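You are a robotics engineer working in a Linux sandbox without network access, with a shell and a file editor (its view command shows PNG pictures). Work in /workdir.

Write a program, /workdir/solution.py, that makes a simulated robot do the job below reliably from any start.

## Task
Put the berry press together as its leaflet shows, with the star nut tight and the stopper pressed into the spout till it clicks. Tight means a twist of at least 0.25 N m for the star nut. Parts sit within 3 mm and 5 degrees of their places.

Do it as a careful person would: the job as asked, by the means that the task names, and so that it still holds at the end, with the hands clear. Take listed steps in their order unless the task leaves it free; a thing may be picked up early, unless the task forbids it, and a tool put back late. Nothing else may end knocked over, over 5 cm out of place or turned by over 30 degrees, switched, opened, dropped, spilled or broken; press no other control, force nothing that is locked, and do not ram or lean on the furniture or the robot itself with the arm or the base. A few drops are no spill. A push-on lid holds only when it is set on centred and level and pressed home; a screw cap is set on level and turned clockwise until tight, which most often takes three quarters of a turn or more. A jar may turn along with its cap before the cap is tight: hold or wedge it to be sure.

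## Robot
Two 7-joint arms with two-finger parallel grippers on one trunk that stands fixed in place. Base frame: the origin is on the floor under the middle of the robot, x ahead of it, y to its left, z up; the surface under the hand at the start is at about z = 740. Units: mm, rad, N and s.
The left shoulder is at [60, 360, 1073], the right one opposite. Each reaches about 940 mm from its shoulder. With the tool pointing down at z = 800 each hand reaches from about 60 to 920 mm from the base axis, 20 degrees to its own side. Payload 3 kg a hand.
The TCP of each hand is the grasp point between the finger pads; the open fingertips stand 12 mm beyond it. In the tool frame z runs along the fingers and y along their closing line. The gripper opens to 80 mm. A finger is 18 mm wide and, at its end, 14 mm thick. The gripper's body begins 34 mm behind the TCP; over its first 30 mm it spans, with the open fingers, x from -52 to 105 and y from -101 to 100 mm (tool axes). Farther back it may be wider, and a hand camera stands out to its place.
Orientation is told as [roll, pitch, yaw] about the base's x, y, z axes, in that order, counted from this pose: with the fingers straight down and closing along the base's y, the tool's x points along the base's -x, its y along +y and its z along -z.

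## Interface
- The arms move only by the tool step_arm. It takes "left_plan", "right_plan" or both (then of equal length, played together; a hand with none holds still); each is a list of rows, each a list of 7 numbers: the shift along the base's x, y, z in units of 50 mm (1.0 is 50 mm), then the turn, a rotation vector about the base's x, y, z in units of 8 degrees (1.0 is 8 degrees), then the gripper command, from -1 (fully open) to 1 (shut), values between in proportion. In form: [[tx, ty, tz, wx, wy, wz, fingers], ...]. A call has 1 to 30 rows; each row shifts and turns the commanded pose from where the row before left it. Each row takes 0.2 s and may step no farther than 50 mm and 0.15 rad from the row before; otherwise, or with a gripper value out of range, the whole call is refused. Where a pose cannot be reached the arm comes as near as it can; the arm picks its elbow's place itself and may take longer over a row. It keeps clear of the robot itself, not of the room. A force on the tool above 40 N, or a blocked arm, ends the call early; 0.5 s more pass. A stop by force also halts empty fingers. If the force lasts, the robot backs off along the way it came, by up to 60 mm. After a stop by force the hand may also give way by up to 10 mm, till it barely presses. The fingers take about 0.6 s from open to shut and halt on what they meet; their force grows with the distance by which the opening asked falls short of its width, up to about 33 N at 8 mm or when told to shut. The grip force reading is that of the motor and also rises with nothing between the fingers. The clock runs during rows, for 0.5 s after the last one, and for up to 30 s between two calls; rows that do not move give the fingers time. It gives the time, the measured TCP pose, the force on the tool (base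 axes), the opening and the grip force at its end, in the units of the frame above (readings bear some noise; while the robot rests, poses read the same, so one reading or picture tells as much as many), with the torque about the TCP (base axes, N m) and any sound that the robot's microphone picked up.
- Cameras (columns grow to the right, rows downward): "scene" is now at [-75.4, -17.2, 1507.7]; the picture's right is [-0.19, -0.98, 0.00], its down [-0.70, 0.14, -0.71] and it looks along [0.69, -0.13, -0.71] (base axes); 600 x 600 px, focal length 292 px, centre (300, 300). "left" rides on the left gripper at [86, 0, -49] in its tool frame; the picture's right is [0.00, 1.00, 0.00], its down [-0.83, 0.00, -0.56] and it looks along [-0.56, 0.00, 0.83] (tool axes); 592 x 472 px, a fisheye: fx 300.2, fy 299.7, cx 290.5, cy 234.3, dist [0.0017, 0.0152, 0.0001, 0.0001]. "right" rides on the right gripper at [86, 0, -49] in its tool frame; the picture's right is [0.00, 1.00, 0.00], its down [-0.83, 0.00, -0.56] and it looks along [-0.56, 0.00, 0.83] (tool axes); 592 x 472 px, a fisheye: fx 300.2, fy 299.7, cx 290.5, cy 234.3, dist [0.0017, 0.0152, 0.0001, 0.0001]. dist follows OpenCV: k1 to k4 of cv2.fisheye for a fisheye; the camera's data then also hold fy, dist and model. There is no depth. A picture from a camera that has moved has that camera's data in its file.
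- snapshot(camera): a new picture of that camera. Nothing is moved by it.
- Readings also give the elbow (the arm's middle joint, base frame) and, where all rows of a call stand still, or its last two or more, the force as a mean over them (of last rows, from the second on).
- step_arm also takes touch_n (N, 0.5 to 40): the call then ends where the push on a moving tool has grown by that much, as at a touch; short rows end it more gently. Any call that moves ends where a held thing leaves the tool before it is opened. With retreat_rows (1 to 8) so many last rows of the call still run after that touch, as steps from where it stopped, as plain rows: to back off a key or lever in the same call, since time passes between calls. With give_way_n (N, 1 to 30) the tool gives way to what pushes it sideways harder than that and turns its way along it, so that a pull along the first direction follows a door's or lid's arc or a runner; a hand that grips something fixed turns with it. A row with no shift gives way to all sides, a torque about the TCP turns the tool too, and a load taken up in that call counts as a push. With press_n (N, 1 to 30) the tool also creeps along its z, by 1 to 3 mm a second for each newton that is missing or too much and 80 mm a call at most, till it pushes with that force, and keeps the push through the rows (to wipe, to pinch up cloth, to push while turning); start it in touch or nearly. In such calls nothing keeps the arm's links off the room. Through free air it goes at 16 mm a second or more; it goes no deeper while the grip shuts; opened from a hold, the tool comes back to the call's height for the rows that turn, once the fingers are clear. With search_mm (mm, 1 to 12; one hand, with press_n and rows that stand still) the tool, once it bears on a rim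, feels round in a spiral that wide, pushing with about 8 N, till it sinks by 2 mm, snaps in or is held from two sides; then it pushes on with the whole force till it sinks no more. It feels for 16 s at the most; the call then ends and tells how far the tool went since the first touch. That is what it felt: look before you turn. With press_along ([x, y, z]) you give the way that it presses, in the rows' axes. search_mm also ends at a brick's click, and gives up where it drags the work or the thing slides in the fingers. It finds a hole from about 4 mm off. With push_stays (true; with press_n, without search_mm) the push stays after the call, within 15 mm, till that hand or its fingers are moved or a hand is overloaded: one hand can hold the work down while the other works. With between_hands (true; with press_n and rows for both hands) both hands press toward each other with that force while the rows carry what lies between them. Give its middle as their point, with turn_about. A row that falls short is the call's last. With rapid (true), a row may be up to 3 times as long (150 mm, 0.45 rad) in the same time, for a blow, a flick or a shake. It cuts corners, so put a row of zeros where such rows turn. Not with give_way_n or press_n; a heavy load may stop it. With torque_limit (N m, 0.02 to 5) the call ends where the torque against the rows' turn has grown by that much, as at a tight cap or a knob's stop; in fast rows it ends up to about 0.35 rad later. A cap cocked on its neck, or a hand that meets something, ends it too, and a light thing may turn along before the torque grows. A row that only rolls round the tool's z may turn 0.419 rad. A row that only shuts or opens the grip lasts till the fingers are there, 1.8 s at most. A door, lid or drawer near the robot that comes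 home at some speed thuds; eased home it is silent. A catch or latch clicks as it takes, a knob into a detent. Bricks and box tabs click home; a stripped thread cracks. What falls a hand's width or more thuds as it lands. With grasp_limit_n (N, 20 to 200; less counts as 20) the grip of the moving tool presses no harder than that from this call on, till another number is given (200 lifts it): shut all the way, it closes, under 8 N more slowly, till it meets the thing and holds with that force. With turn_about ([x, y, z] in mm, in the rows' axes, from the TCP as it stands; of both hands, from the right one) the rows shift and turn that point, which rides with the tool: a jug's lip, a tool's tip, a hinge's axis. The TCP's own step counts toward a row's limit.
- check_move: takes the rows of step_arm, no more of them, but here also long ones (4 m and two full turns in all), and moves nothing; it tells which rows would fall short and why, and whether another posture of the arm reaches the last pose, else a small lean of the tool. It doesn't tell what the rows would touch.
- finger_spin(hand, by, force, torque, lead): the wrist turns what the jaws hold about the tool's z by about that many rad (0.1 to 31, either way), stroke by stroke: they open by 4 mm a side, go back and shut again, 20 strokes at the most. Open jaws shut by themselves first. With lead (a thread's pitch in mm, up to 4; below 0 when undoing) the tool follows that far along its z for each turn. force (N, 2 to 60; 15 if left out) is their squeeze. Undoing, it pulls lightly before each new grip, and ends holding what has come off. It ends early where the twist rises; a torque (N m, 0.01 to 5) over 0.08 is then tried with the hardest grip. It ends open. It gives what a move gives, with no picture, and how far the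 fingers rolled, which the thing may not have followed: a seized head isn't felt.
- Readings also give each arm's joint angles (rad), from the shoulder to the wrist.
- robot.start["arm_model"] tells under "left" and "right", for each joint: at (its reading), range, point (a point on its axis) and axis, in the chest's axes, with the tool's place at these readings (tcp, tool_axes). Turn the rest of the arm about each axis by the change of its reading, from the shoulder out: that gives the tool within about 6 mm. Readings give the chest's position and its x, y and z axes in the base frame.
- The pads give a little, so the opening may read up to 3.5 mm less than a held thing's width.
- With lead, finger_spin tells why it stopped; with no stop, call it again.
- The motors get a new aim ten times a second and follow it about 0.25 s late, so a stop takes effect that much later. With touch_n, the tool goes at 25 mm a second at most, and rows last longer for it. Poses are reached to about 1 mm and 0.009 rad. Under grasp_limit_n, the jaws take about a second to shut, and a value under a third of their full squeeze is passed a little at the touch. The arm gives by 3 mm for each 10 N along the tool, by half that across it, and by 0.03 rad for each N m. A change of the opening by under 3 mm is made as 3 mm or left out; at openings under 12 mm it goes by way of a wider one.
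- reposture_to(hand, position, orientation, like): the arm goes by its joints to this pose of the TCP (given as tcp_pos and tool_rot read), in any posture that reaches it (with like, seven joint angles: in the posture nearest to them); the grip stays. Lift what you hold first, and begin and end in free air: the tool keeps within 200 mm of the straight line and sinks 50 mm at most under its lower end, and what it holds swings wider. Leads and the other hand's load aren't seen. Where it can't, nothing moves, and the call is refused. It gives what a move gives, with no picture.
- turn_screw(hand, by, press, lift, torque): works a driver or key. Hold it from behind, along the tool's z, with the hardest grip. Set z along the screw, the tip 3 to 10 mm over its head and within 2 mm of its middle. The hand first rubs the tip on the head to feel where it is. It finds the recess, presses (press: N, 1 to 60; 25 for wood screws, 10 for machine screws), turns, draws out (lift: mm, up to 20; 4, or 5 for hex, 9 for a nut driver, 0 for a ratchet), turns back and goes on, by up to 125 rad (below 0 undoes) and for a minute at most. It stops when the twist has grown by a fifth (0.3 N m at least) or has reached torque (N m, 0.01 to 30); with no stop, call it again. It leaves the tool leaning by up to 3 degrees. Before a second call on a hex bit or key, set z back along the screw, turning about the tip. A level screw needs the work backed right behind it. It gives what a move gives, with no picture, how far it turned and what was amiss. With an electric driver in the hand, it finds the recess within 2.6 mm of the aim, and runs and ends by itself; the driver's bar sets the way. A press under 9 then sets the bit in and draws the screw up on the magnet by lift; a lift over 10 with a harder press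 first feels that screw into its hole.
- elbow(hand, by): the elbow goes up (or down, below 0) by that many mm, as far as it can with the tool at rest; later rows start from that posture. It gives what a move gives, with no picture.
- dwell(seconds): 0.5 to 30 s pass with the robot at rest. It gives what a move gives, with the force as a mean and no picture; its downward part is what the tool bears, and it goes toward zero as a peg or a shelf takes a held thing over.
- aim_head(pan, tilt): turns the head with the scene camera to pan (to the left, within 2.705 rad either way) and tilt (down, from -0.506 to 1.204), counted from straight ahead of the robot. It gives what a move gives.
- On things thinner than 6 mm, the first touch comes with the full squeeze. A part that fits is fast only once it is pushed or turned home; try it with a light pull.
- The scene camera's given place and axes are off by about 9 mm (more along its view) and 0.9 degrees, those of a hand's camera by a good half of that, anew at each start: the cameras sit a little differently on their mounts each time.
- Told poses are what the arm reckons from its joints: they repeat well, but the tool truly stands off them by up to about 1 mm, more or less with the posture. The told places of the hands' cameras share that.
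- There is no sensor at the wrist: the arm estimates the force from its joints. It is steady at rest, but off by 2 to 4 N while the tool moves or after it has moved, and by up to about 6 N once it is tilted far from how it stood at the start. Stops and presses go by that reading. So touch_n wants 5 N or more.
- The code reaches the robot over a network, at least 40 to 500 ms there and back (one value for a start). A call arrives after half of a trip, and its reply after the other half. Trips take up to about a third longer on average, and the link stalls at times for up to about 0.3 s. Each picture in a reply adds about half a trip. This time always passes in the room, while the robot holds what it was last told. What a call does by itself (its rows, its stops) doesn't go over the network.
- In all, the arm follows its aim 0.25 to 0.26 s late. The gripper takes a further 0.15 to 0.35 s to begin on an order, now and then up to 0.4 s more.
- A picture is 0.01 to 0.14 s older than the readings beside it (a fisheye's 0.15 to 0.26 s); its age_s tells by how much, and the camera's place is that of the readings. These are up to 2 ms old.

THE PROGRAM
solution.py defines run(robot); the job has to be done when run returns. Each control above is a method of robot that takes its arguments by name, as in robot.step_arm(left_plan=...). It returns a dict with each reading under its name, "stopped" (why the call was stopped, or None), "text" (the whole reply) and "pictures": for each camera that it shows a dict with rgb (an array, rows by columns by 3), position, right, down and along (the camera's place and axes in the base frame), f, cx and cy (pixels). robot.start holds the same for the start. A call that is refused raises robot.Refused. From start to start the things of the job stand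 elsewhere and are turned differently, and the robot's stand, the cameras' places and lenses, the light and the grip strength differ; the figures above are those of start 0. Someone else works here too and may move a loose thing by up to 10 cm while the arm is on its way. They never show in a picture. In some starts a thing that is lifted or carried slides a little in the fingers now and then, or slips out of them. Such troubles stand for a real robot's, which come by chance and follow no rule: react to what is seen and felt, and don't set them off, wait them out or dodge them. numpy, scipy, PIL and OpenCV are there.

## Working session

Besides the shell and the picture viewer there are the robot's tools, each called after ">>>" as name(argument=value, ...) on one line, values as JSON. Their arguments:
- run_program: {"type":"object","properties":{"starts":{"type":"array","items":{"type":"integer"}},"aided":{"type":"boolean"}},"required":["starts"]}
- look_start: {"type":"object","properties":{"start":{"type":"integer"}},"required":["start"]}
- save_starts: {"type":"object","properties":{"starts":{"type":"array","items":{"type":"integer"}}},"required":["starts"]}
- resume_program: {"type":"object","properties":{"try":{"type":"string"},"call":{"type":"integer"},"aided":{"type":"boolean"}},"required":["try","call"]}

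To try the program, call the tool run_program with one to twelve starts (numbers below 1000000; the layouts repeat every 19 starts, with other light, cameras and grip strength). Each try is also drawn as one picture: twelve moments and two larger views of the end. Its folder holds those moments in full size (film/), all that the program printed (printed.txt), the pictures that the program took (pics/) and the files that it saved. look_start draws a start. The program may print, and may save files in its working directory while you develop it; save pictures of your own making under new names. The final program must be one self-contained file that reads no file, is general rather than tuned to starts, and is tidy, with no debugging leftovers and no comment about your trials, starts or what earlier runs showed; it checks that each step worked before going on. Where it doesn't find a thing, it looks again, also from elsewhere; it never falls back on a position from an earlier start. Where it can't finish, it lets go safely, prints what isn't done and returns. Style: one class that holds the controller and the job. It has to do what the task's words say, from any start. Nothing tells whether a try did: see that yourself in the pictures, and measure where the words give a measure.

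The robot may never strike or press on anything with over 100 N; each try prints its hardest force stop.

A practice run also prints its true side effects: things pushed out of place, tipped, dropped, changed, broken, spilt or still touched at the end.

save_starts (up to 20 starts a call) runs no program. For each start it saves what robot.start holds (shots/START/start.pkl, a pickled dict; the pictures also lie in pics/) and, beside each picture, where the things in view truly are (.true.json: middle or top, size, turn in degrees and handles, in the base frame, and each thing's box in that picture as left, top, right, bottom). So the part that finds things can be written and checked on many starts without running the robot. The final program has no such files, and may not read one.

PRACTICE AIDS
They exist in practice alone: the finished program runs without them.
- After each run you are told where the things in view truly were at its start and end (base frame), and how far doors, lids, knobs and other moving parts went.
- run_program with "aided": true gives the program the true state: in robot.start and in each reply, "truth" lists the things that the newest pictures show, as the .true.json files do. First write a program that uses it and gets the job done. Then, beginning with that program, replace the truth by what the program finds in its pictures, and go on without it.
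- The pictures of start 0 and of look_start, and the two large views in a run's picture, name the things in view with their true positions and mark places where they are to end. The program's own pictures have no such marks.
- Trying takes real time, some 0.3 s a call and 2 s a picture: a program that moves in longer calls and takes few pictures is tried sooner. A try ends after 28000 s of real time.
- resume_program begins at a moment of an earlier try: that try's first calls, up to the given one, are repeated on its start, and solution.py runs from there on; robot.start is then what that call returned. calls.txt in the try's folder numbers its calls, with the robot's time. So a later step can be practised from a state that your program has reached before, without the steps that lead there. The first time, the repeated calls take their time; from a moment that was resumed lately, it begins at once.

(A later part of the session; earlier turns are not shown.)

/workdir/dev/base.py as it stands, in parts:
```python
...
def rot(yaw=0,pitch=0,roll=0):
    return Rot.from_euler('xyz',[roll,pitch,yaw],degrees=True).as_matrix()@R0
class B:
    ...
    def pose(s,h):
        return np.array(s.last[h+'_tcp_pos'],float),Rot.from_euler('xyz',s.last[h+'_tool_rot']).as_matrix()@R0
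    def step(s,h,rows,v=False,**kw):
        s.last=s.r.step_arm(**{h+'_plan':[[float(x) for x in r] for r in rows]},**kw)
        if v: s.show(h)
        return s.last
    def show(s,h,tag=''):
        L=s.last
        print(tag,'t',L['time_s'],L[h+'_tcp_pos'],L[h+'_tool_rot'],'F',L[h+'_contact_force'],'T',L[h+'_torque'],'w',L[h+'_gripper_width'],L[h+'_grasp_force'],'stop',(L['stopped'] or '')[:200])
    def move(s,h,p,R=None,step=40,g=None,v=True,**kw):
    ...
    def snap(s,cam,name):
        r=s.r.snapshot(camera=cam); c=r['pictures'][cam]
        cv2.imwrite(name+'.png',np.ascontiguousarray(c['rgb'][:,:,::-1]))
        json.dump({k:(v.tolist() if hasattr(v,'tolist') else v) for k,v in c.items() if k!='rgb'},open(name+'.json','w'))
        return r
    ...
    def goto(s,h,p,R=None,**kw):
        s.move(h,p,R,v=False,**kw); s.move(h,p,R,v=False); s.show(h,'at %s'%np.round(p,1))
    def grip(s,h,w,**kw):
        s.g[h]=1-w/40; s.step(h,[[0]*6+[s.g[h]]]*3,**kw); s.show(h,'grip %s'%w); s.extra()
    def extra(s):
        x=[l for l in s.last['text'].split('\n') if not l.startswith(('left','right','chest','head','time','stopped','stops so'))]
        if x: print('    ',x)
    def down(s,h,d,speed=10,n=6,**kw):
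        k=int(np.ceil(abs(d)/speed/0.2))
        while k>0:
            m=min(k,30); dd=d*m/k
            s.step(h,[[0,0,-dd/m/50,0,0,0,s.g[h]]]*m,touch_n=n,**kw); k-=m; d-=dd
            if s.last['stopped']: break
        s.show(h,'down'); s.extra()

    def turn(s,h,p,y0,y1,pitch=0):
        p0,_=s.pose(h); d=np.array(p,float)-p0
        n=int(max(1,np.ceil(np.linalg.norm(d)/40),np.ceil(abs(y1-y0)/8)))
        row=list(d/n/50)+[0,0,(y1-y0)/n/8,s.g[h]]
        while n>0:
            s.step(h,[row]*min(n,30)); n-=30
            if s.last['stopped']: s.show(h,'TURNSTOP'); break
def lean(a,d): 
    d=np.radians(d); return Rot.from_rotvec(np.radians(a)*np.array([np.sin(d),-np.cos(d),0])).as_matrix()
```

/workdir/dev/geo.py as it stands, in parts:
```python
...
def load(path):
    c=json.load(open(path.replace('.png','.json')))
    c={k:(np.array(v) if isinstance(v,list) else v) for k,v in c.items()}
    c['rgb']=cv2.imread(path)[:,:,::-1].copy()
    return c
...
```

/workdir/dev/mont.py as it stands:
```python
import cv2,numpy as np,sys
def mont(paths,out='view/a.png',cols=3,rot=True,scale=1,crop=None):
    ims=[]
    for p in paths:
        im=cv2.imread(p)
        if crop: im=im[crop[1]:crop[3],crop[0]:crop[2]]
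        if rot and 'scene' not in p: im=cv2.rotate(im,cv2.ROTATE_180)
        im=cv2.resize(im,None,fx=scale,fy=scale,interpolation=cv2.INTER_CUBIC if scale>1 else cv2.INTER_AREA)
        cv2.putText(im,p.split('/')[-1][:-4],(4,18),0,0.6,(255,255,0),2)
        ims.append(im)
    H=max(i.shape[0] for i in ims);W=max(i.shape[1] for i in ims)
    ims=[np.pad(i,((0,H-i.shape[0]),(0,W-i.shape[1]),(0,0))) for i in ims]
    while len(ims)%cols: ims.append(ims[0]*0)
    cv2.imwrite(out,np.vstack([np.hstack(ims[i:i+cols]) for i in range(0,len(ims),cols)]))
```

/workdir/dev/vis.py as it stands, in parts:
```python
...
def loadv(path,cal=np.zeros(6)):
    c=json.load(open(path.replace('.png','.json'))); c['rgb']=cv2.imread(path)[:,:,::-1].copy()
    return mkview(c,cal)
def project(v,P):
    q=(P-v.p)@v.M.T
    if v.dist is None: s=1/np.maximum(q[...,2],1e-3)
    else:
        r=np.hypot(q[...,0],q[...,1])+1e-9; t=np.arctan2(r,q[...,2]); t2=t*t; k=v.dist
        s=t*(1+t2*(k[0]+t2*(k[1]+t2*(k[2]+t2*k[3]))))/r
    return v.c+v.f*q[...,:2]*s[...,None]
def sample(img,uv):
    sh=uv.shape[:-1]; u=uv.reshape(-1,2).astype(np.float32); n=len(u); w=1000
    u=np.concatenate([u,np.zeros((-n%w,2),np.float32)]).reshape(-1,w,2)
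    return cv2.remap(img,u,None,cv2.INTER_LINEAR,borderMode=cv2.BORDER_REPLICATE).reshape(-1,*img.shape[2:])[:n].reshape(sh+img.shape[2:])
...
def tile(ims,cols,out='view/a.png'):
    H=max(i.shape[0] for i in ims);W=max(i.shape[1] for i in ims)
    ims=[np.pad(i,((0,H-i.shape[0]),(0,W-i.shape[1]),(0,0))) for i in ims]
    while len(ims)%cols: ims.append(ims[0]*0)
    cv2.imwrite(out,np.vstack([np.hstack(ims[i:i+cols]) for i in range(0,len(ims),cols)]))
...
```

View /workdir/view/a.png

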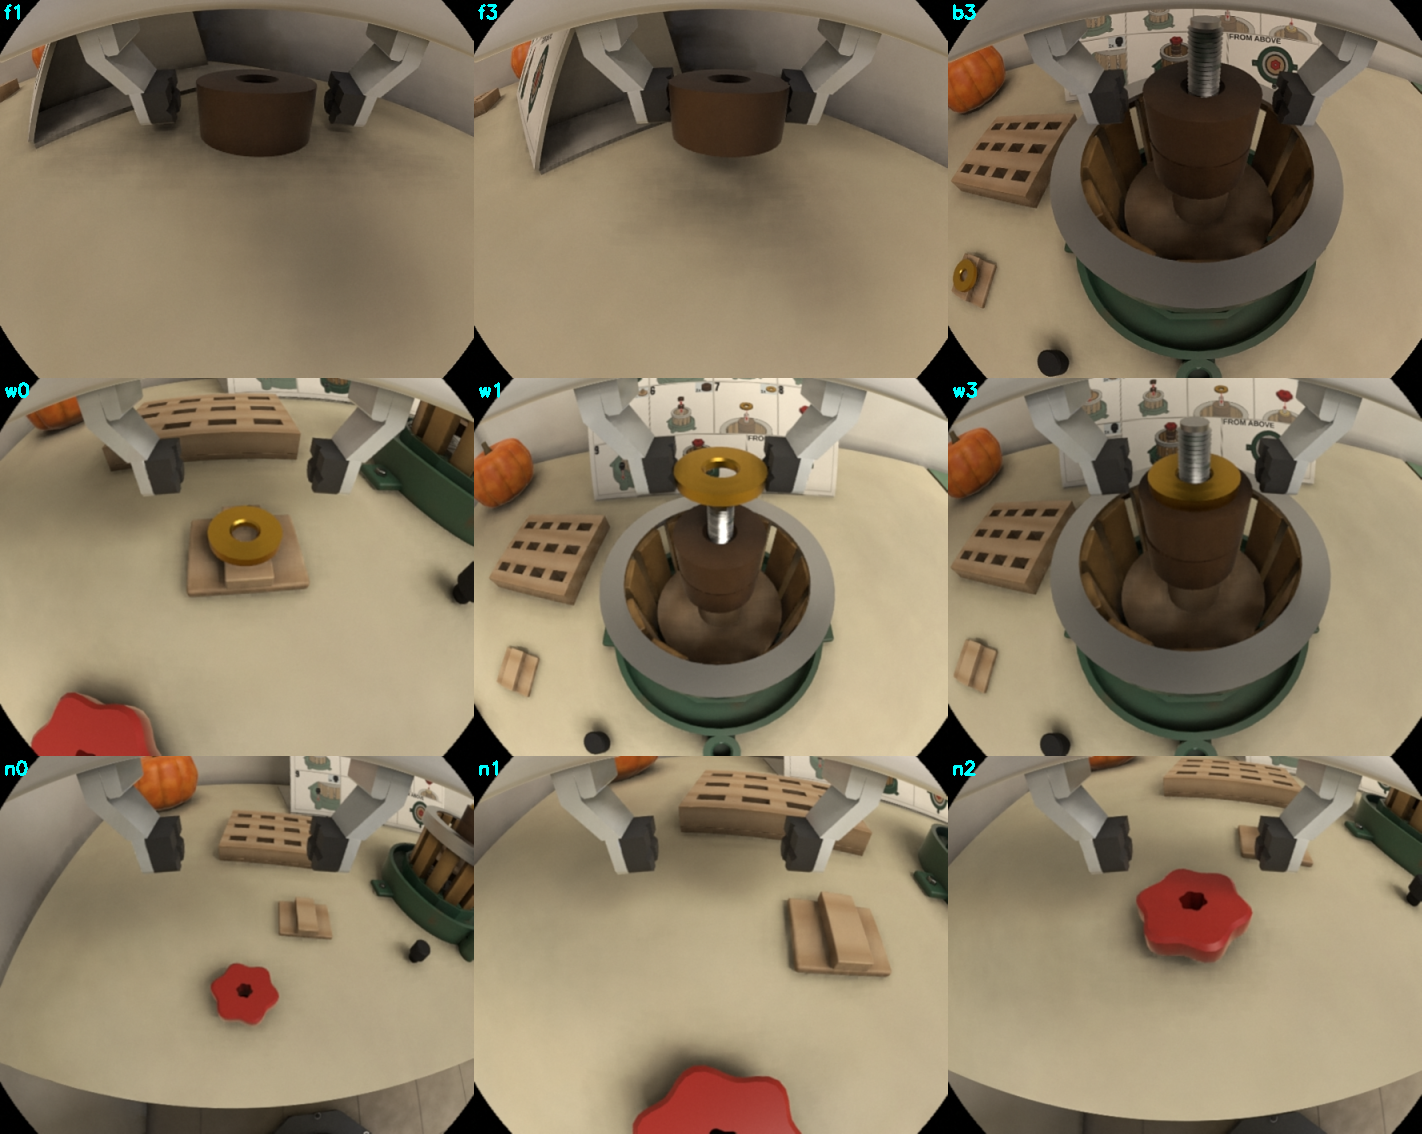

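```bash
cd /workdir
cat dev/base.py > solution.py; cat >> solution.py <<'E'
def run(robot):
    b=B(robot); h='left'; C=np.array([559.6,-60.1]); P=[402.5,254.3]
    b.grip(h,70); b.goto(h,[*P,800],rot(25)); b.snap(h,'n0'); b.down(h,b.pose(h)[0][2]-762,15); b.snap(h,'n1'); b.grip(h,0); b.snap(h,'n2')
    b.move(h,[*P,1000],v=False); b.move(h,[*C,1000],rot(),v=False); b.goto(h,[*C,955]); b.snap(h,'n3')
    b.move('right',[C[0]-30,C[1]-120,940],rot(90,-20),v=False); b.snap('right','r0'); b.move('right',[400,-380,1100],rot(),v=False)
    b.down(h,25,5,6); b.snap(h,'n4')
    for k in range(3):
        b.last=robot.finger_spin(hand=h,by=6.28,force=20,torque=0.4,lead=2); b.show(h,'spin'); b.extra(); b.snap(h,'m%d'%k)
E
```

```text
(no output)
```

>>> resume_program(try="012_start0", call=313)

```text
start 0: the program ran to its end; ended at 664 s after 24 calls; force stops 0; side effects: none; picture: runs/013_start0/film.png
truly, at the start (base frame, mm): oak stave middle [639.0, 258.0, 796.0], turned -98.0 degrees; oak stave middle [633.0, 219.0, 796.0], turned -98.0 degrees; oak stave middle [627.0, 179.0, 796.0], turned -98.0 degrees; oak stave middle [622.0, 140.0, 796.0], turned -98.0 degrees; oak stave middle [681.0, 252.0, 796.0], turned -98.0 degrees; oak stave middle [675.0, 213.0, 796.0], turned -98.0 degrees; oak stave middle [669.0, 173.0, 796.0], turned -98.0 degrees; oak stave middle [663.0, 133.0, 796.0], turned -98.0 degrees; oak stave middle [722.0, 246.0, 796.0], turned -98.0 degrees; oak stave middle [716.0, 207.0, 796.0], turned -98.0 degrees; oak stave middle [710.0, 167.0, 796.0], turned -98.0 degrees; oak stave middle [705.0, 127.0, 796.0], turned -98.0 degrees; drain disc middle [462.0, -237.0, 750.0], turned 135.0 degrees; beech plunger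 middle [441.0, -451.0, 766.0], turned 154.0 degrees; basket hoop middle [663.0, -254.0, 749.0], turned 119.0 degrees; walnut spacer middle [665.0, -433.0, 751.0], turned -83.0 degrees
truly, at the end (base frame, mm): oak stave middle [500.0, -60.0, 812.0], turned -90.0 degrees; oak stave middle [508.0, -90.0, 812.0], turned -60.0 degrees; oak stave middle [530.0, -112.0, 812.0], turned -31.0 degrees; oak stave middle [560.0, -120.0, 812.0], turned -180.0 degrees; oak stave middle [590.0, -8.0, 812.0], turned 150.0 degrees; oak stave middle [560.0, 0.0, 812.0], turned 180.0 degrees; oak stave middle [530.0, -8.0, 812.0], turned -150.0 degrees; oak stave middle [508.0, -30.0, 812.0], turned -121.0 degrees; oak stave middle [590.0, -112.0, 812.0], turned 30.0 degrees; oak stave middle [612.0, -90.0, 812.0], turned 60.0 degrees; oak stave middle [620.0, -60.0, 812.0], turned 90.0 degrees; oak stave middle [612.0, -30.0, 812.0], turned 120.0 degrees; drain disc middle [559.0, -60.0, 790.0], turned 135.0 degrees; beech plunger middle [560.0, -60.0, 827.0], turned 153.0 degrees; basket hoop middle [560.0, -59.0, 856.0], turned 119.0 degrees; walnut spacer middle [559.0, -60.0, 864.0], turned -82.0 degrees
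grip 70 t 553.2 [402.7, 254.3, 800.0] [0.002, 0.0, 0.007] F [1.4, -1.7, -1.5] T [0.39, 0.36, 0.01] w 69.9 0.2 stop 
at [402.5 254.3 800. ] t 556.0 [402.8, 254.2, 800.0] [-0.003, -0.004, 0.429] F [1.4, -1.5, -0.8] T [0.32, 0.21, 0.04] w 69.9 0.1 stop 
down t 560.0 [402.9, 254.1, 762.4] [-0.003, -0.004, 0.429] F [-1.0, 1.2, -0.9] T [0.03, -0.05, 0.12] w 69.9 0.1 stop 
grip 0 t 562.3 [402.9, 254.1, 762.3] [-0.003, -0.004, 0.429] F [-1.0, 1.1, -0.6] T [0.01, -0.04, 0.11] w 53.8 32.8 stop 
at [559.6 -60.1 955. ] t 570.0 [559.6, -60.3, 954.9] [0.003, -0.004, -0.002] F [0.6, -0.2, -1.6] T [0.09, 0.18, 0.06] w 53.8 32.9 stop 
down t 582.8 [559.5, -59.9, 934.4] [0.003, -0.004, 0.0] F [-0.3, -0.1, 1.0] T [-0.02, 0.18, 0.12] w 53.8 32.1 stop stopped in row 22 (left hand): the force on the tool changed by as much as was asked; the commanded pose now lies on the row's line, as far along as the tool got
spin t 603.3 [560.0, -59.9, 933.2] [0.002, 0.002, -3.138] F [0.2, -1.1, -2.4] T [0.22, 0.16, 0.21] w 69.2 0.0 stop 
     ['fingers rolled: 6.283', 'strokes: 3']
spin t 633.2 [559.9, -60.1, 931.1] [0.007, 0.002, -3.128] F [0.0, -0.9, -2.1] T [0.32, 0.19, 0.21] w 69.2 0.1 stop 
     ['fingers rolled: 6.283', 'strokes: 3']
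spin t 663.1 [560.4, -59.9, 929.8] [0.016, 0.0, -3.126] F [-1.0, 0.0, -0.9] T [0.16, 0.15, 0.04] w 68.9 0.0 stop 
     ['fingers rolled: 6.283', 'strokes: 3']
```

```bash
cd /workdir; python3 -c "
import sys; sys.path.insert(0,'dev')
from mont import mont
mont(['runs/013_start0/%s.png'%k for k in 'n1 n2 n3 r0 n4 m0 m1 m2'.split()],scale=0.8,cols=4)"; awk '$1>=313' runs/013_start0/calls.txt | tr '\n' ';'
```

```text
313 551.2 s snapshot;314 553.2 s step_arm;315 555.0 s step_arm;316 556.0 s step_arm;317 556.3 s snapshot;318 560.0 s step_arm;319 560.3 s snapshot;320 562.3 s step_arm;321 562.7 s snapshot;322 565.1 s step_arm;323 567.8 s step_arm;324 569.0 s step_arm;325 570.0 s step_arm;326 570.3 s snapshot;327 573.7 s step_arm;328 574.1 s snapshot;329 577.5 s step_arm;330 582.8 s step_arm;331 583.1 s snapshot;332 603.3 s finger_spin;333 603.6 s snapshot;334 633.2 s finger_spin;335 633.6 s snapshot;336 663.1 s finger_spin;337 663.6 s snapshot;
```

View /workdir/view/a.png

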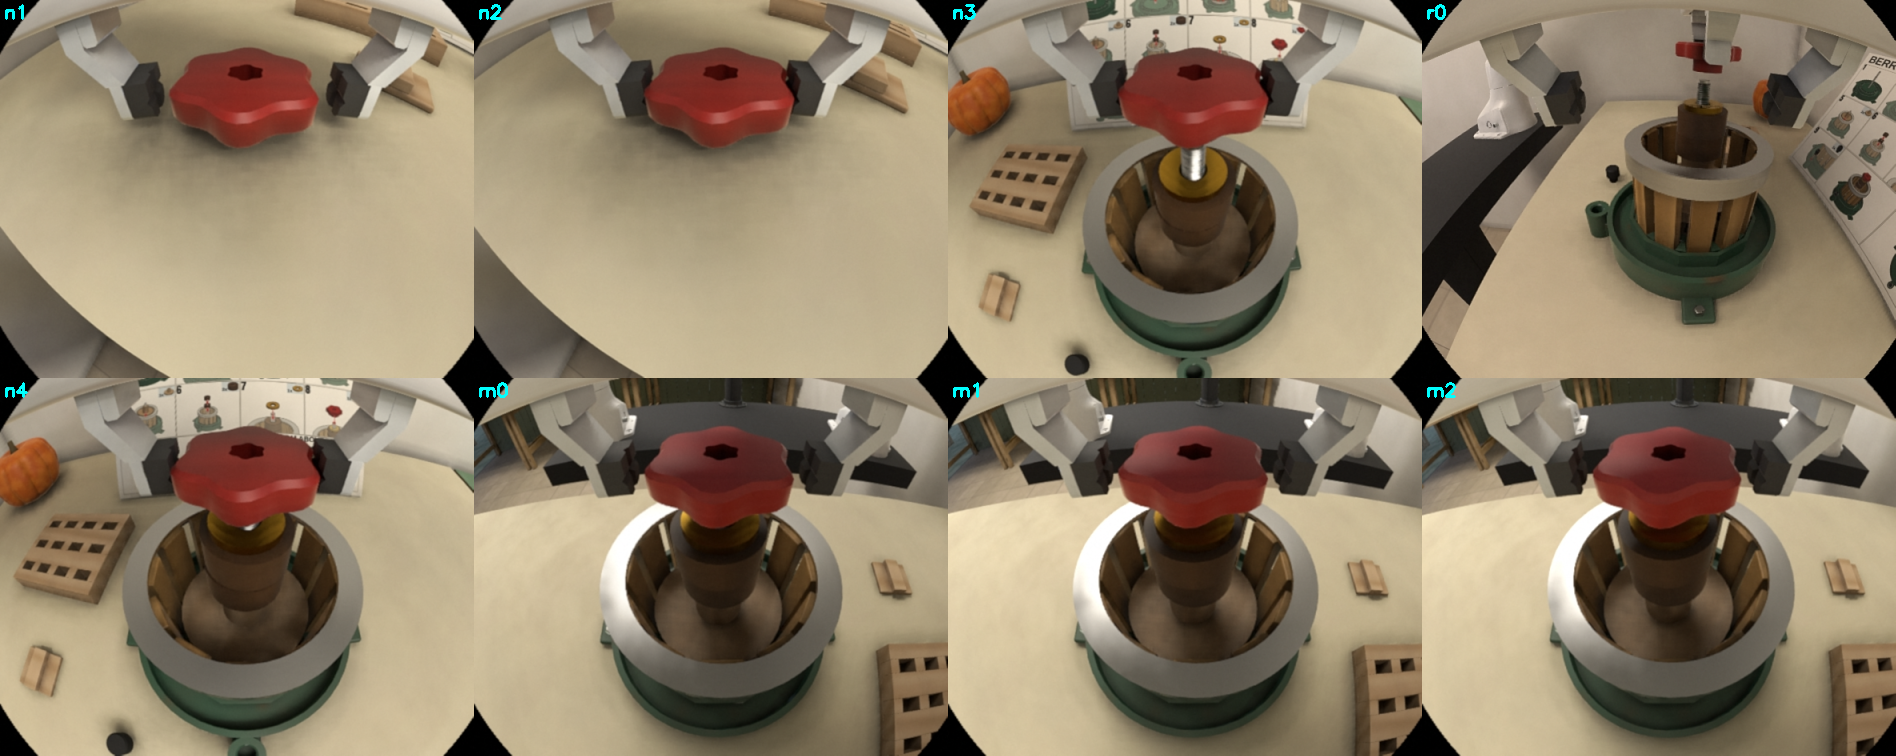

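```bash
cd /workdir
cat dev/base.py > solution.py; cat >> solution.py <<'E'
def run(robot):
    b=B(robot); h='left'; C=np.array([559.6,-60.1])
    for k in range(3):
        b.last=robot.finger_spin(hand=h,by=25 if k==0 else 1,force=20,torque=0.5,lead=2); b.show(h,'spin'); b.extra(); b.snap(h,'m%d'%k)
    print(b.last.keys())
    b.g[h]=-0.75; b.move(h,[*C,1000],v=False); y=np.degrees(b.last['left_tool_rot'][2]); y=y-360 if y>90 else y
    P=np.array([441.6,53.4]); b.turn(h,[*P,1000],y,0); b.grip(h,40); R=lean(20,0)@rot(0)
    b.move(h,[P[0]-15,P[1],800],R); b.snap(h,'s0'); b.move(h,[*P,765],R,step=3,touch_n=8); b.snap(h,'s1'); b.grip(h,0); b.snap(h,'s2')
    b.move(h,[*P,840],R); Q=C-[114,0]; b.move(h,[*Q,840],R); b.goto(h,[*Q,808],R); b.snap(h,'s3')
    b.down(h,25,5,6); b.snap(h,'s4')
    for k in range(14):
        b.step(h,[[0,0,-1/50,0,0,0,1]]+[[0]*6+[1]]*2,v=True); b.extra()
        if b.last['stopped'] or 'click' in b.last['text']: break
    b.snap(h,'s5'); b.grip(h,40); b.move(h,[Q[0]-30,Q[1],830],R); b.snap(h,'s6'); b.move(h,[400,300,1000],rot())
E
```

```text
(no output)
```

>>> resume_program(try="013_start0", call=337)

```text
start 0: the program ran to its end; ended at 825 s after 41 calls; force stops 0; side effects: none; picture: runs/014_start0/film.png
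truly, at the start (base frame, mm): oak stave middle [639.0, 258.0, 796.0], turned -98.0 degrees; oak stave middle [633.0, 219.0, 796.0], turned -98.0 degrees; oak stave middle [627.0, 179.0, 796.0], turned -98.0 degrees; oak stave middle [622.0, 140.0, 796.0], turned -98.0 degrees; oak stave middle [681.0, 252.0, 796.0], turned -98.0 degrees; oak stave middle [675.0, 213.0, 796.0], turned -98.0 degrees; oak stave middle [669.0, 173.0, 796.0], turned -98.0 degrees; oak stave middle [663.0, 133.0, 796.0], turned -98.0 degrees; oak stave middle [722.0, 246.0, 796.0], turned -98.0 degrees; oak stave middle [716.0, 207.0, 796.0], turned -98.0 degrees; oak stave middle [710.0, 167.0, 796.0], turned -98.0 degrees; oak stave middle [705.0, 127.0, 796.0], turned -98.0 degrees; drain disc middle [462.0, -237.0, 750.0], turned 135.0 degrees; beech plunger middle [441.0, -451.0, 766.0], turned 154.0 degrees; basket hoop middle [663.0, -254.0, 749.0], turned 119.0 degrees; walnut spacer middle [665.0, -433.0, 751.0], turned -83.0 degrees
truly, at the end (base frame, mm): oak stave middle [500.0, -60.0, 812.0], turned -90.0 degrees; oak stave middle [508.0, -90.0, 812.0], turned -60.0 degrees; oak stave middle [530.0, -112.0, 812.0], turned -31.0 degrees; oak stave middle [560.0, -120.0, 812.0], turned -180.0 degrees; oak stave middle [590.0, -8.0, 812.0], turned 150.0 degrees; oak stave middle [560.0, 0.0, 812.0], turned 180.0 degrees; oak stave middle [530.0, -8.0, 812.0], turned -150.0 degrees; oak stave middle [508.0, -30.0, 812.0], turned -121.0 degrees; oak stave middle [590.0, -112.0, 812.0], turned 30.0 degrees; oak stave middle [612.0, -90.0, 812.0], turned 60.0 degrees; oak stave middle [620.0, -60.0, 812.0], turned 90.0 degrees; oak stave middle [612.0, -30.0, 812.0],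 turned 120.0 degrees; drain disc middle [559.0, -60.0, 790.0], turned 135.0 degrees; beech plunger middle [560.0, -60.0, 827.0], turned 153.0 degrees; basket hoop middle [560.0, -59.0, 856.0], turned 119.0 degrees; walnut spacer middle [559.0, -60.0, 864.0], turned -82.0 degrees
 -60.6, 839.8] [-0.002, -0.348, 0.0] F [1.0, 0.7, -1.4] T [0.03, 0.33, 0.05] w 20.0 32.5 stop 
at [445.6 -60.1 808. ] t 791.8 [445.4, -60.8, 808.1] [0.0, -0.348, 0.0] F [-0.1, -0.1, -2.2] T [-0.01, 0.14, 0.12] w 20.8 32.8 stop 
down t 795.7 [445.5, -60.5, 797.1] [-0.002, -0.354, 0.0] F [0.3, 0.1, -0.8] T [0.19, 0.1, 0.14] w 20.8 33.1 stop stopped in row 13 (left hand): the force on the tool changed by as much as was asked; the commanded pose now lies on the row's line, as far along as the tool got
 t 797.6 [445.6, -60.4, 796.8] [-0.002, -0.356, 0.0] F [0.5, 0.2, 1.1] T [0.2, 0.08, 0.12] w 20.8 33.0 stop 
 t 799.1 [445.6, -60.3, 796.8] [-0.002, -0.356, 0.0] F [1.4, 0.7, 1.8] T [0.22, 0.07, 0.13] w 20.8 33.0 stop 
 t 800.6 [445.7, -60.1, 795.8] [-0.002, -0.358, 0.002] F [2.7, 1.6, 1.4] T [0.17, 0.05, 0.14] w 20.8 32.8 stop 
 t 802.0 [445.6, -60.0, 794.2] [-0.002, -0.356, 0.004] F [2.8, 1.4, 1.0] T [0.16, 0.08, 0.13] w 20.8 32.9 stop 
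 t 803.5 [445.6, -60.0, 793.9] [-0.002, -0.356, 0.004] F [2.7, 1.6, 1.3] T [0.15, 0.09, 0.13] w 20.8 33.7 stop 
 t 804.9 [445.7, -60.2, 792.1] [-0.002, -0.356, 0.004] F [3.0, 1.4, 1.3] T [0.15, 0.1, 0.11] w 20.8 32.8 stop 
 t 806.4 [445.5, -60.2, 791.0] [-0.002, -0.356, 0.002] F [3.2, 1.6, 2.1] T [0.15, 0.18, 0.13] w 20.8 33.0 stop 
 t 807.8 [445.5, -60.2, 790.9] [-0.002, -0.357, 0.002] F [2.8, 2.5, 4.8] T [0.17, 0.19, 0.13] w 20.8 33.1 stop 
 t 809.3 [445.5, -60.2, 790.9] [0.0, -0.357, 0.002] F [2.8, 2.5, 4.6] T [0.17, 0.19, 0.13] w 20.8 33.0 stop 
 t 810.8 [445.5, -60.2, 790.8] [-0.002, -0.357, 0.002] F [2.4, 3.3, 7.1] T [0.19, 0.2, 0.12] w 20.8 32.9 stop 
 t 812.2 [445.5, -60.2, 790.7] [-0.002, -0.357, 0.002] F [2.0, 3.9, 9.5] T [0.19, 0.2, 0.13] w 20.8 33.2 stop 
 t 813.6 [445.5, -60.2, 790.6] [-0.001, -0.36, 0.002] F [1.6, 4.8, 11.8] T [0.19, 0.2, 0.12] w 20.8 33.1 stop 
 t 815.1 [445.6, -60.2, 790.4] [0.0, -0.36, 0.002] F [2.2, 4.8, 13.5] T [0.28, 0.44, 0.18] w 20.8 33.0 stop 
     ['heard: snap']
 t 816.5 [445.7, -60.2, 790.4] [0.0, -0.358, 0.002] F [1.0, 6.1, 16.9] T [0.31, 0.24, 0.12] w 20.8 32.8 stop 
     ['heard: pop']
grip 40 t 819.7 [445.5, -60.1, 790.4] [0.0, -0.358, 0.002] F [0.6, -0.6, -0.5] T [0.21, 0.23, 0.08] w 39.8 0.0 stop 
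     ['heard: snap']
move [415.6 -60.1 830. ] t 821.0 [415.4, -59.7, 822.4] [0.002, -0.34, 0.0] F [1.4, -0.6, -2.8] T [0.12, 0.39, 0.01] w 39.8 0.2 stop 
move [ 400  300 1000] t 824.6 [399.6, 299.1, 1000.4] [-0.007, -0.005, 0.0] F [1.0, -1.6, -2.7] T [0.24, 0.27, -0.03] w 39.8 0.0 stop
```

```bash
cd /workdir; python3 -c "
import sys; sys.path.insert(0,'dev')
from mont import mont
mont(['runs/014_start0/%s.png'%k for k in 'm0 s1 s3 s4 s5 s6'.split()],scale=0.8,cols=3)"; head -12 runs/014_start0/printed.txt | cut -c1-400; awk '$1>=337' runs/014_start0/calls.txt | tr '\n' ';'
```

```text
spin t 729.2 [560.0, -60.0, 926.6] [0.002, 0.011, 1.754] F [-1.0, 0.8, -1.2] T [0.04, -0.01, 0.07] w 68.4 0.0 stop 
     ['fingers rolled: 17.104', 'strokes: 6']
spin t 744.2 [559.7, -59.4, 926.5] [0.0, 0.012, 1.819] F [-0.5, -0.7, -1.1] T [0.1, 0.0, 0.07] w 68.1 0.0 stop 
     ['fingers rolled: 0.995', 'strokes: 1']
spin t 767.8 [560.4, -60.0, 926.9] [0.002, 0.009, 2.597] F [0.8, -0.3, -0.6] T [0.05, 0.14, 0.05] w 67.9 0.0 stop the twist at the wrist rose to the torque asked for
     ['fingers rolled: 0.855', 'strokes: 2']
dict_keys(['stopped', 'text', 'time_s', 'left_tcp_pos', 'left_tool_rot', 'left_contact_force', 'left_mean force', 'left_torque', 'left_gripper_width', 'left_grasp_force', 'left_joint angles', 'left_elbow', 'right_tcp_pos', 'right_tool_rot', 'right_contact_force', 'right_mean force', 'right_torque', 'right_gripper_width', 'right_grasp_force', 'right_joint angles', 'right_elbow', 'chest position', '
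grip 40 t 778.0 [440.7, 53.1, 1000.1] [0.002, 0.012, -0.005] F [-0.8, -1.4, -2.9] T [0.25, 0.02, 0.01] w 39.8 0.1 stop 
move [426.6  53.4 800. ] t 780.0 [426.4, 54.0, 799.5] [0.0, -0.358, 0.0] F [-0.4, -1.2, -1.2] T [0.16, 0.07, 0.23] w 39.8 0.1 stop 
move [441.6  53.4 765. ] t 784.0 [441.9, 53.1, 764.6] [0.002, -0.347, 0.0] F [-0.1, -0.7, -0.3] T [0.13, 0.18, 0.04] w 39.8 0.1 stop 
grip 0 t 786.4 [442.1, 53.6, 764.6] [0.002, -0.347, 0.0] F [-0.1, -0.4, -0.4] T [0.11, 0.14, 0.04] w 20.0 32.5 stop 
move [441.6  53.4 840. ] t 788.1 [442.0, 53.5, 840.3] [0.004, -0.346, 0.0] F [0.1, -1.4, -3.0] T [0.26, 0.12, 0.12] w 20.0 32.5 stop 
337 663.6 s snapshot;338 729.2 s finger_spin;339 729.5 s snapshot;340 744.2 s finger_spin;341 744.5 s snapshot;342 767.8 s finger_spin;343 768.2 s snapshot;344 769.6 s step_arm;345 775.9 s step_arm;346 778.0 s step_arm;347 780.0 s step_arm;348 780.3 s snapshot;349 784.0 s step_arm;350 784.4 s snapshot;351 786.4 s step_arm;352 786.7 s snapshot;353 788.1 s step_arm;354 789.6 s step_arm;355 790.8 s step_arm;356 791.8 s step_arm;357 792.1 s snapshot;358 795.7 s step_arm;359 796.0 s snapshot;360 797.6 s step_arm;361 799.1 s step_arm;362 800.6 s step_arm;363 802.0 s step_arm;364 803.5 s step_arm;365 804.9 s step_arm;366 806.4 s step_arm;367 807.8 s step_arm;368 809.3 s step_arm;369 810.8 s step_arm;370 812.2 s step_arm;371 813.6 s step_arm;372 815.1 s step_arm;373 816.5 s step_arm;374 816.9 s snapshot;375 819.7 s step_arm;376 821.0 s step_arm;377 821.3 s snapshot;378 824.6 s step_arm;
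```

View /workdir/view/a.png

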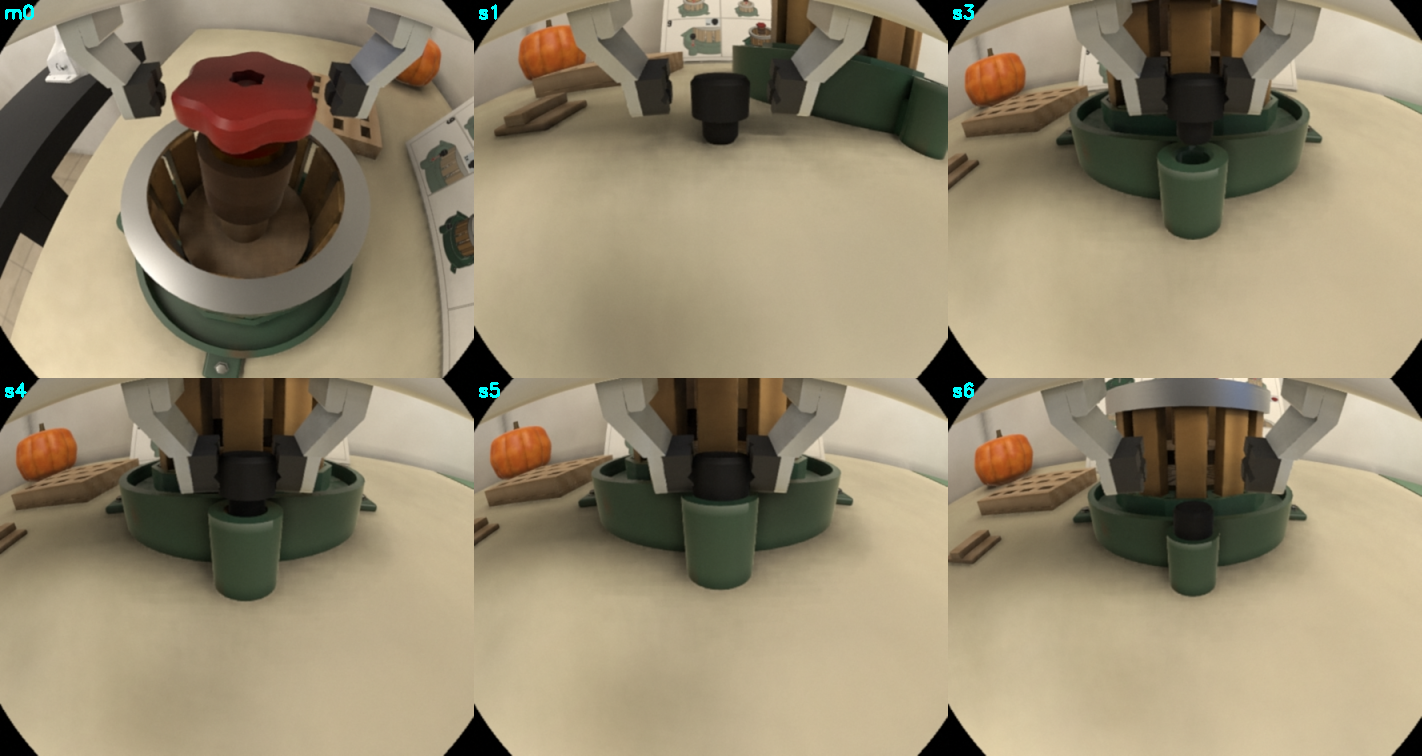

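```bash
cd /workdir
python3 - <<'E'
import sys,pickle; sys.path.insert(0,'dev')
from vis import *
cal=pickle.load(open('dev/cal0.pkl','rb'))
ims=[]
for s in range(10):
    d='runs/007_start%d/'%s; b=cal[s,'left'][:2]
    X,Y=np.meshgrid(b[0]+500-np.arange(0,900,2.5),b[1]+800-np.arange(0,1500,2.5),indexing='ij'); P=np.stack([X,Y,0*X+745],-1)
    best=np.full(X.shape,1e9); out=np.zeros(X.shape+(3,),np.float32)
    for h in ('left','right'):
        for k in ('s0','s1'):
            v=loadv(d+h+'_'+k+'.png',cal[s,h][3:]); uv=project(v,P); dist=np.hypot(*(P-v.p)[...,:2].transpose(2,0,1))+1e4*((uv[...,1]>330)|(uv[...,1]<2)|(np.abs(uv[...,0]-295)>290))
            m=dist<best; out[m]=sample(v.img,uv)[m]; best=np.minimum(best,dist)
    ims.append(out[...,::-1].astype(np.uint8))
tile(ims[1:],3)
E
```

```text
(no output)
```

View /workdir/view/a.png

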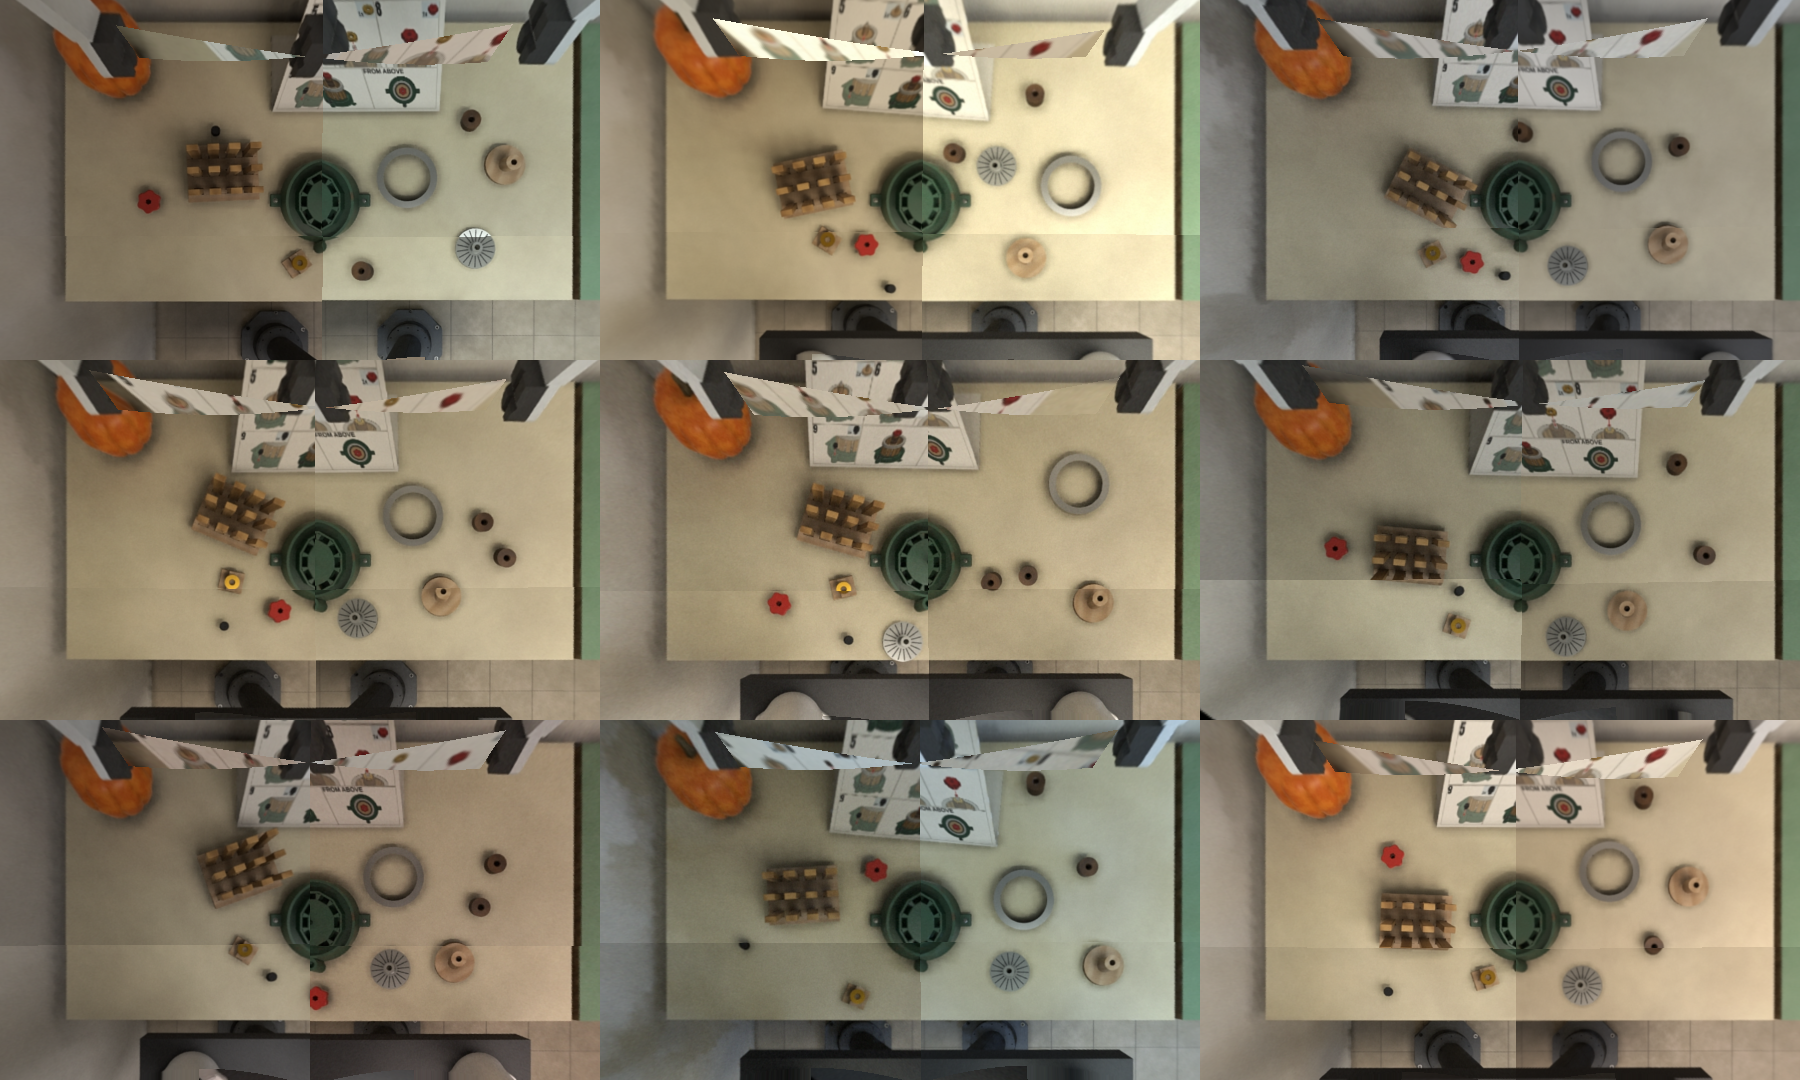

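```bash
cd /workdir
cat dev/base.py > solution.py; cat >> solution.py <<'E'
def run(robot):
    b=B(robot); h='left'; b.g[h]=1
    def sh(t):
        L=b.last; print(t,L['left_tcp_pos'][2],L['left_contact_force'],L['left_gripper_width'],[l for l in L['text'].split('\n') if l.startswith('heard')],(L['stopped'] or '')[:40])
    def push(d,n,stop=True):
        for k in range(n):
            b.step(h,[[0,0,-d/50,0,0,0,b.g[h]]]); sh('p')
            if stop and 'heard' in b.last['text']: break
    def grip(w): b.g[h]=1-w/40; b.step(h,[[0]*6+[b.g[h]]]); sh('grip')
    push(6,1); push(1.5,10); grip(36); robot.dwell(seconds=1)
    push(-5,1); grip(0); push(-1,8); grip(36); push(-20,1); b.snap(h,'a')
    p,R=b.pose(h); grip(0); b.move(h,[445.6+4,-60.1,812],v=False); b.down(h,14,5,5); b.snap(h,'b'); push(1.5,6,False); b.snap(h,'c'); push(-10,1); push(-10,1)
E
```

```text
(no output)
```

>>> resume_program(try="014_start0", call=358)

```text
start 0: the program ran to its end; ended at 841 s after 39 calls; force stops 0; side effects: none; picture: runs/015_start0/film.png
truly, at the start (base frame, mm): oak stave middle [639.0, 258.0, 796.0], turned -98.0 degrees; oak stave middle [633.0, 219.0, 796.0], turned -98.0 degrees; oak stave middle [627.0, 179.0, 796.0], turned -98.0 degrees; oak stave middle [622.0, 140.0, 796.0], turned -98.0 degrees; oak stave middle [681.0, 252.0, 796.0], turned -98.0 degrees; oak stave middle [675.0, 213.0, 796.0], turned -98.0 degrees; oak stave middle [669.0, 173.0, 796.0], turned -98.0 degrees; oak stave middle [663.0, 133.0, 796.0], turned -98.0 degrees; oak stave middle [722.0, 246.0, 796.0], turned -98.0 degrees; oak stave middle [716.0, 207.0, 796.0], turned -98.0 degrees; oak stave middle [710.0, 167.0, 796.0], turned -98.0 degrees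; oak stave middle [705.0, 127.0, 796.0], turned -98.0 degrees; drain disc middle [462.0, -237.0, 750.0], turned 135.0 degrees; beech plunger middle [441.0, -451.0, 766.0], turned 154.0 degrees; basket hoop middle [663.0, -254.0, 749.0], turned 119.0 degrees; walnut spacer middle [665.0, -433.0, 751.0], turned -83.0 degrees
truly, at the end (base frame, mm): oak stave middle [500.0, -60.0, 812.0], turned -90.0 degrees; oak stave middle [508.0, -90.0, 812.0], turned -60.0 degrees; oak stave middle [530.0, -112.0, 812.0], turned -31.0 degrees; oak stave middle [560.0, -120.0, 812.0], turned -180.0 degrees; oak stave middle [560.0, 0.0, 812.0], turned 180.0 degrees; oak stave middle [530.0, -8.0, 812.0], turned -150.0 degrees; oak stave middle [508.0, -30.0, 812.0], turned -121.0 degrees; oak stave middle [590.0, -112.0, 812.0], turned 30.0 degrees; oak stave middle [612.0, -90.0, 812.0], turned 60.0 degrees; oak stave middle [620.0, -60.0, 812.0], turned 90.0 degrees; oak stave middle [612.0, -30.0, 812.0], turned 120.0 degrees; drain disc middle [559.0, -60.0, 790.0], turned 135.0 degrees; beech plunger middle [560.0, -60.0, 827.0], turned 153.0 degrees; basket hoop middle [560.0, -59.0, 856.0], turned 119.0 degrees; walnut spacer middle [559.0, -60.0, 864.0], turned -82.0 degrees; walnut spacer middle [560.0, -61.0, 886.0], turned 116.0 degrees
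p 792.1 [2.0, 2.2, 0.4] 20.8 [] 
p 790.9 [1.5, 2.0, 1.7] 20.8 [] 
p 790.9 [1.3, 2.6, 3.7] 20.8 [] 
p 790.8 [0.8, 3.7, 8.1] 20.8 [] 
p 790.7 [0.3, 4.7, 10.6] 20.8 [] 
p 790.4 [-0.8, 6.2, 15.2] 20.8 [] 
p 790.4 [-0.8, 4.5, 17.2] 20.8 [] 
p 790.4 [-1.2, 5.3, 20.0] 20.8 [] 
p 790.4 [-1.7, 8.7, 24.5] 20.8 [] 
p 790.4 [-2.3, 7.3, 27.0] 20.8 [] 
p 790.4 [-2.9, 8.8, 31.8] 20.8 [] 
grip 790.4 [0.1, -0.6, -1.1] 35.6 ['heard: snap'] 
p 781.9 [0.8, -0.1, -0.4] 35.6 [] 
grip 781.6 [0.5, 0.7, 0.0] 29.9 [] 
p 781.7 [0.1, 2.0, -0.2] 29.9 [] 
p 781.7 [0.5, 1.9, -3.3] 29.9 [] 
p 781.7 [0.6, 2.7, -7.4] 29.9 [] 
p 781.7 [0.3, 2.8, -10.6] 29.9 [] 
p 781.7 [0.0, 2.4, -14.3] 29.9 [] 
p 781.7 [-0.6, 2.5, -17.0] 29.9 [] 
p 781.7 [-0.9, 1.1, -19.8] 29.9 [] 
p 781.7 [-1.7, 1.3, -23.1] 29.9 [] 
grip 781.9 [1.4, -1.0, -1.0] 35.9 [] 
p 808.8 [0.5, -1.9, -3.6] 35.9 [] 
grip 808.8 [0.2, -2.0, -3.3] 0.0 [] 
down t 831.1 [449.9, -60.4, 805.4] [0.0, -0.354, 0.004] F [-0.7, -0.1, 0.4] T [0.19, 0.12, 0.16] w 0.0 25.5 stop stopped in row 9 (left hand): the force on the tool changed by as much as was asked; the commanded pose now lies on the row's line, as far along as the tool got
p 805.4 [-0.6, 0.5, 2.7] 0.0 [] 
p 805.4 [-1.4, 1.7, 7.2] 0.0 [] 
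p 805.4 [-1.8, 2.4, 9.7] 0.0 [] 
p 805.4 [-2.4, 3.6, 14.4] 0.0 [] 
p 805.4 [-2.9, 4.6, 17.0] 0.0 [] 
p 805.3 [-3.3, 5.9, 21.3] 0.0 [] 
p 806.1 [-0.6, 0.0, -0.4] 0.0 [] 
p 815.9 [-0.8, -0.5, -2.3] 0.0 []
```

```bash
cd /workdir; cat dev/base.py > solution.py; cat >> solution.py <<'E'
def run(robot):
    b=B(robot); h='left'; b.g[h]=1
    def sh(t):
        L=b.last; print(t,L['left_tcp_pos'][2],L['left_contact_force'],L['left_gripper_width'],[l for l in L['text'].split('\n') if l.startswith('heard')],(L['stopped'] or '')[:40])
    def push(d,n,stop=True):
        for k in range(n):
            b.step(h,[[0,0,-d/50,0,0,0,b.g[h]]]); sh('p')
            if stop and 'heard' in b.last['text']: break
    def grip(w): b.g[h]=1-w/40; b.step(h,[[0]*6+[b.g[h]]]); sh('grip')
    push(3,1); grip(36); push(-22,1); b.snap(h,'a')
    grip(0); b.move(h,[445.6+4.4,-60.1,812],v=False); b.down(h,14,5,5); b.snap(h,'b'); push(1.5,9); b.snap(h,'c'); push(1.5,2,False); push(-25,1); grip(36)
    b.goto(h,[445.6,-60.1,791.5]); grip(0); push(-1.5,12); b.snap(h,'d')
E
```

```text
(no output)
```

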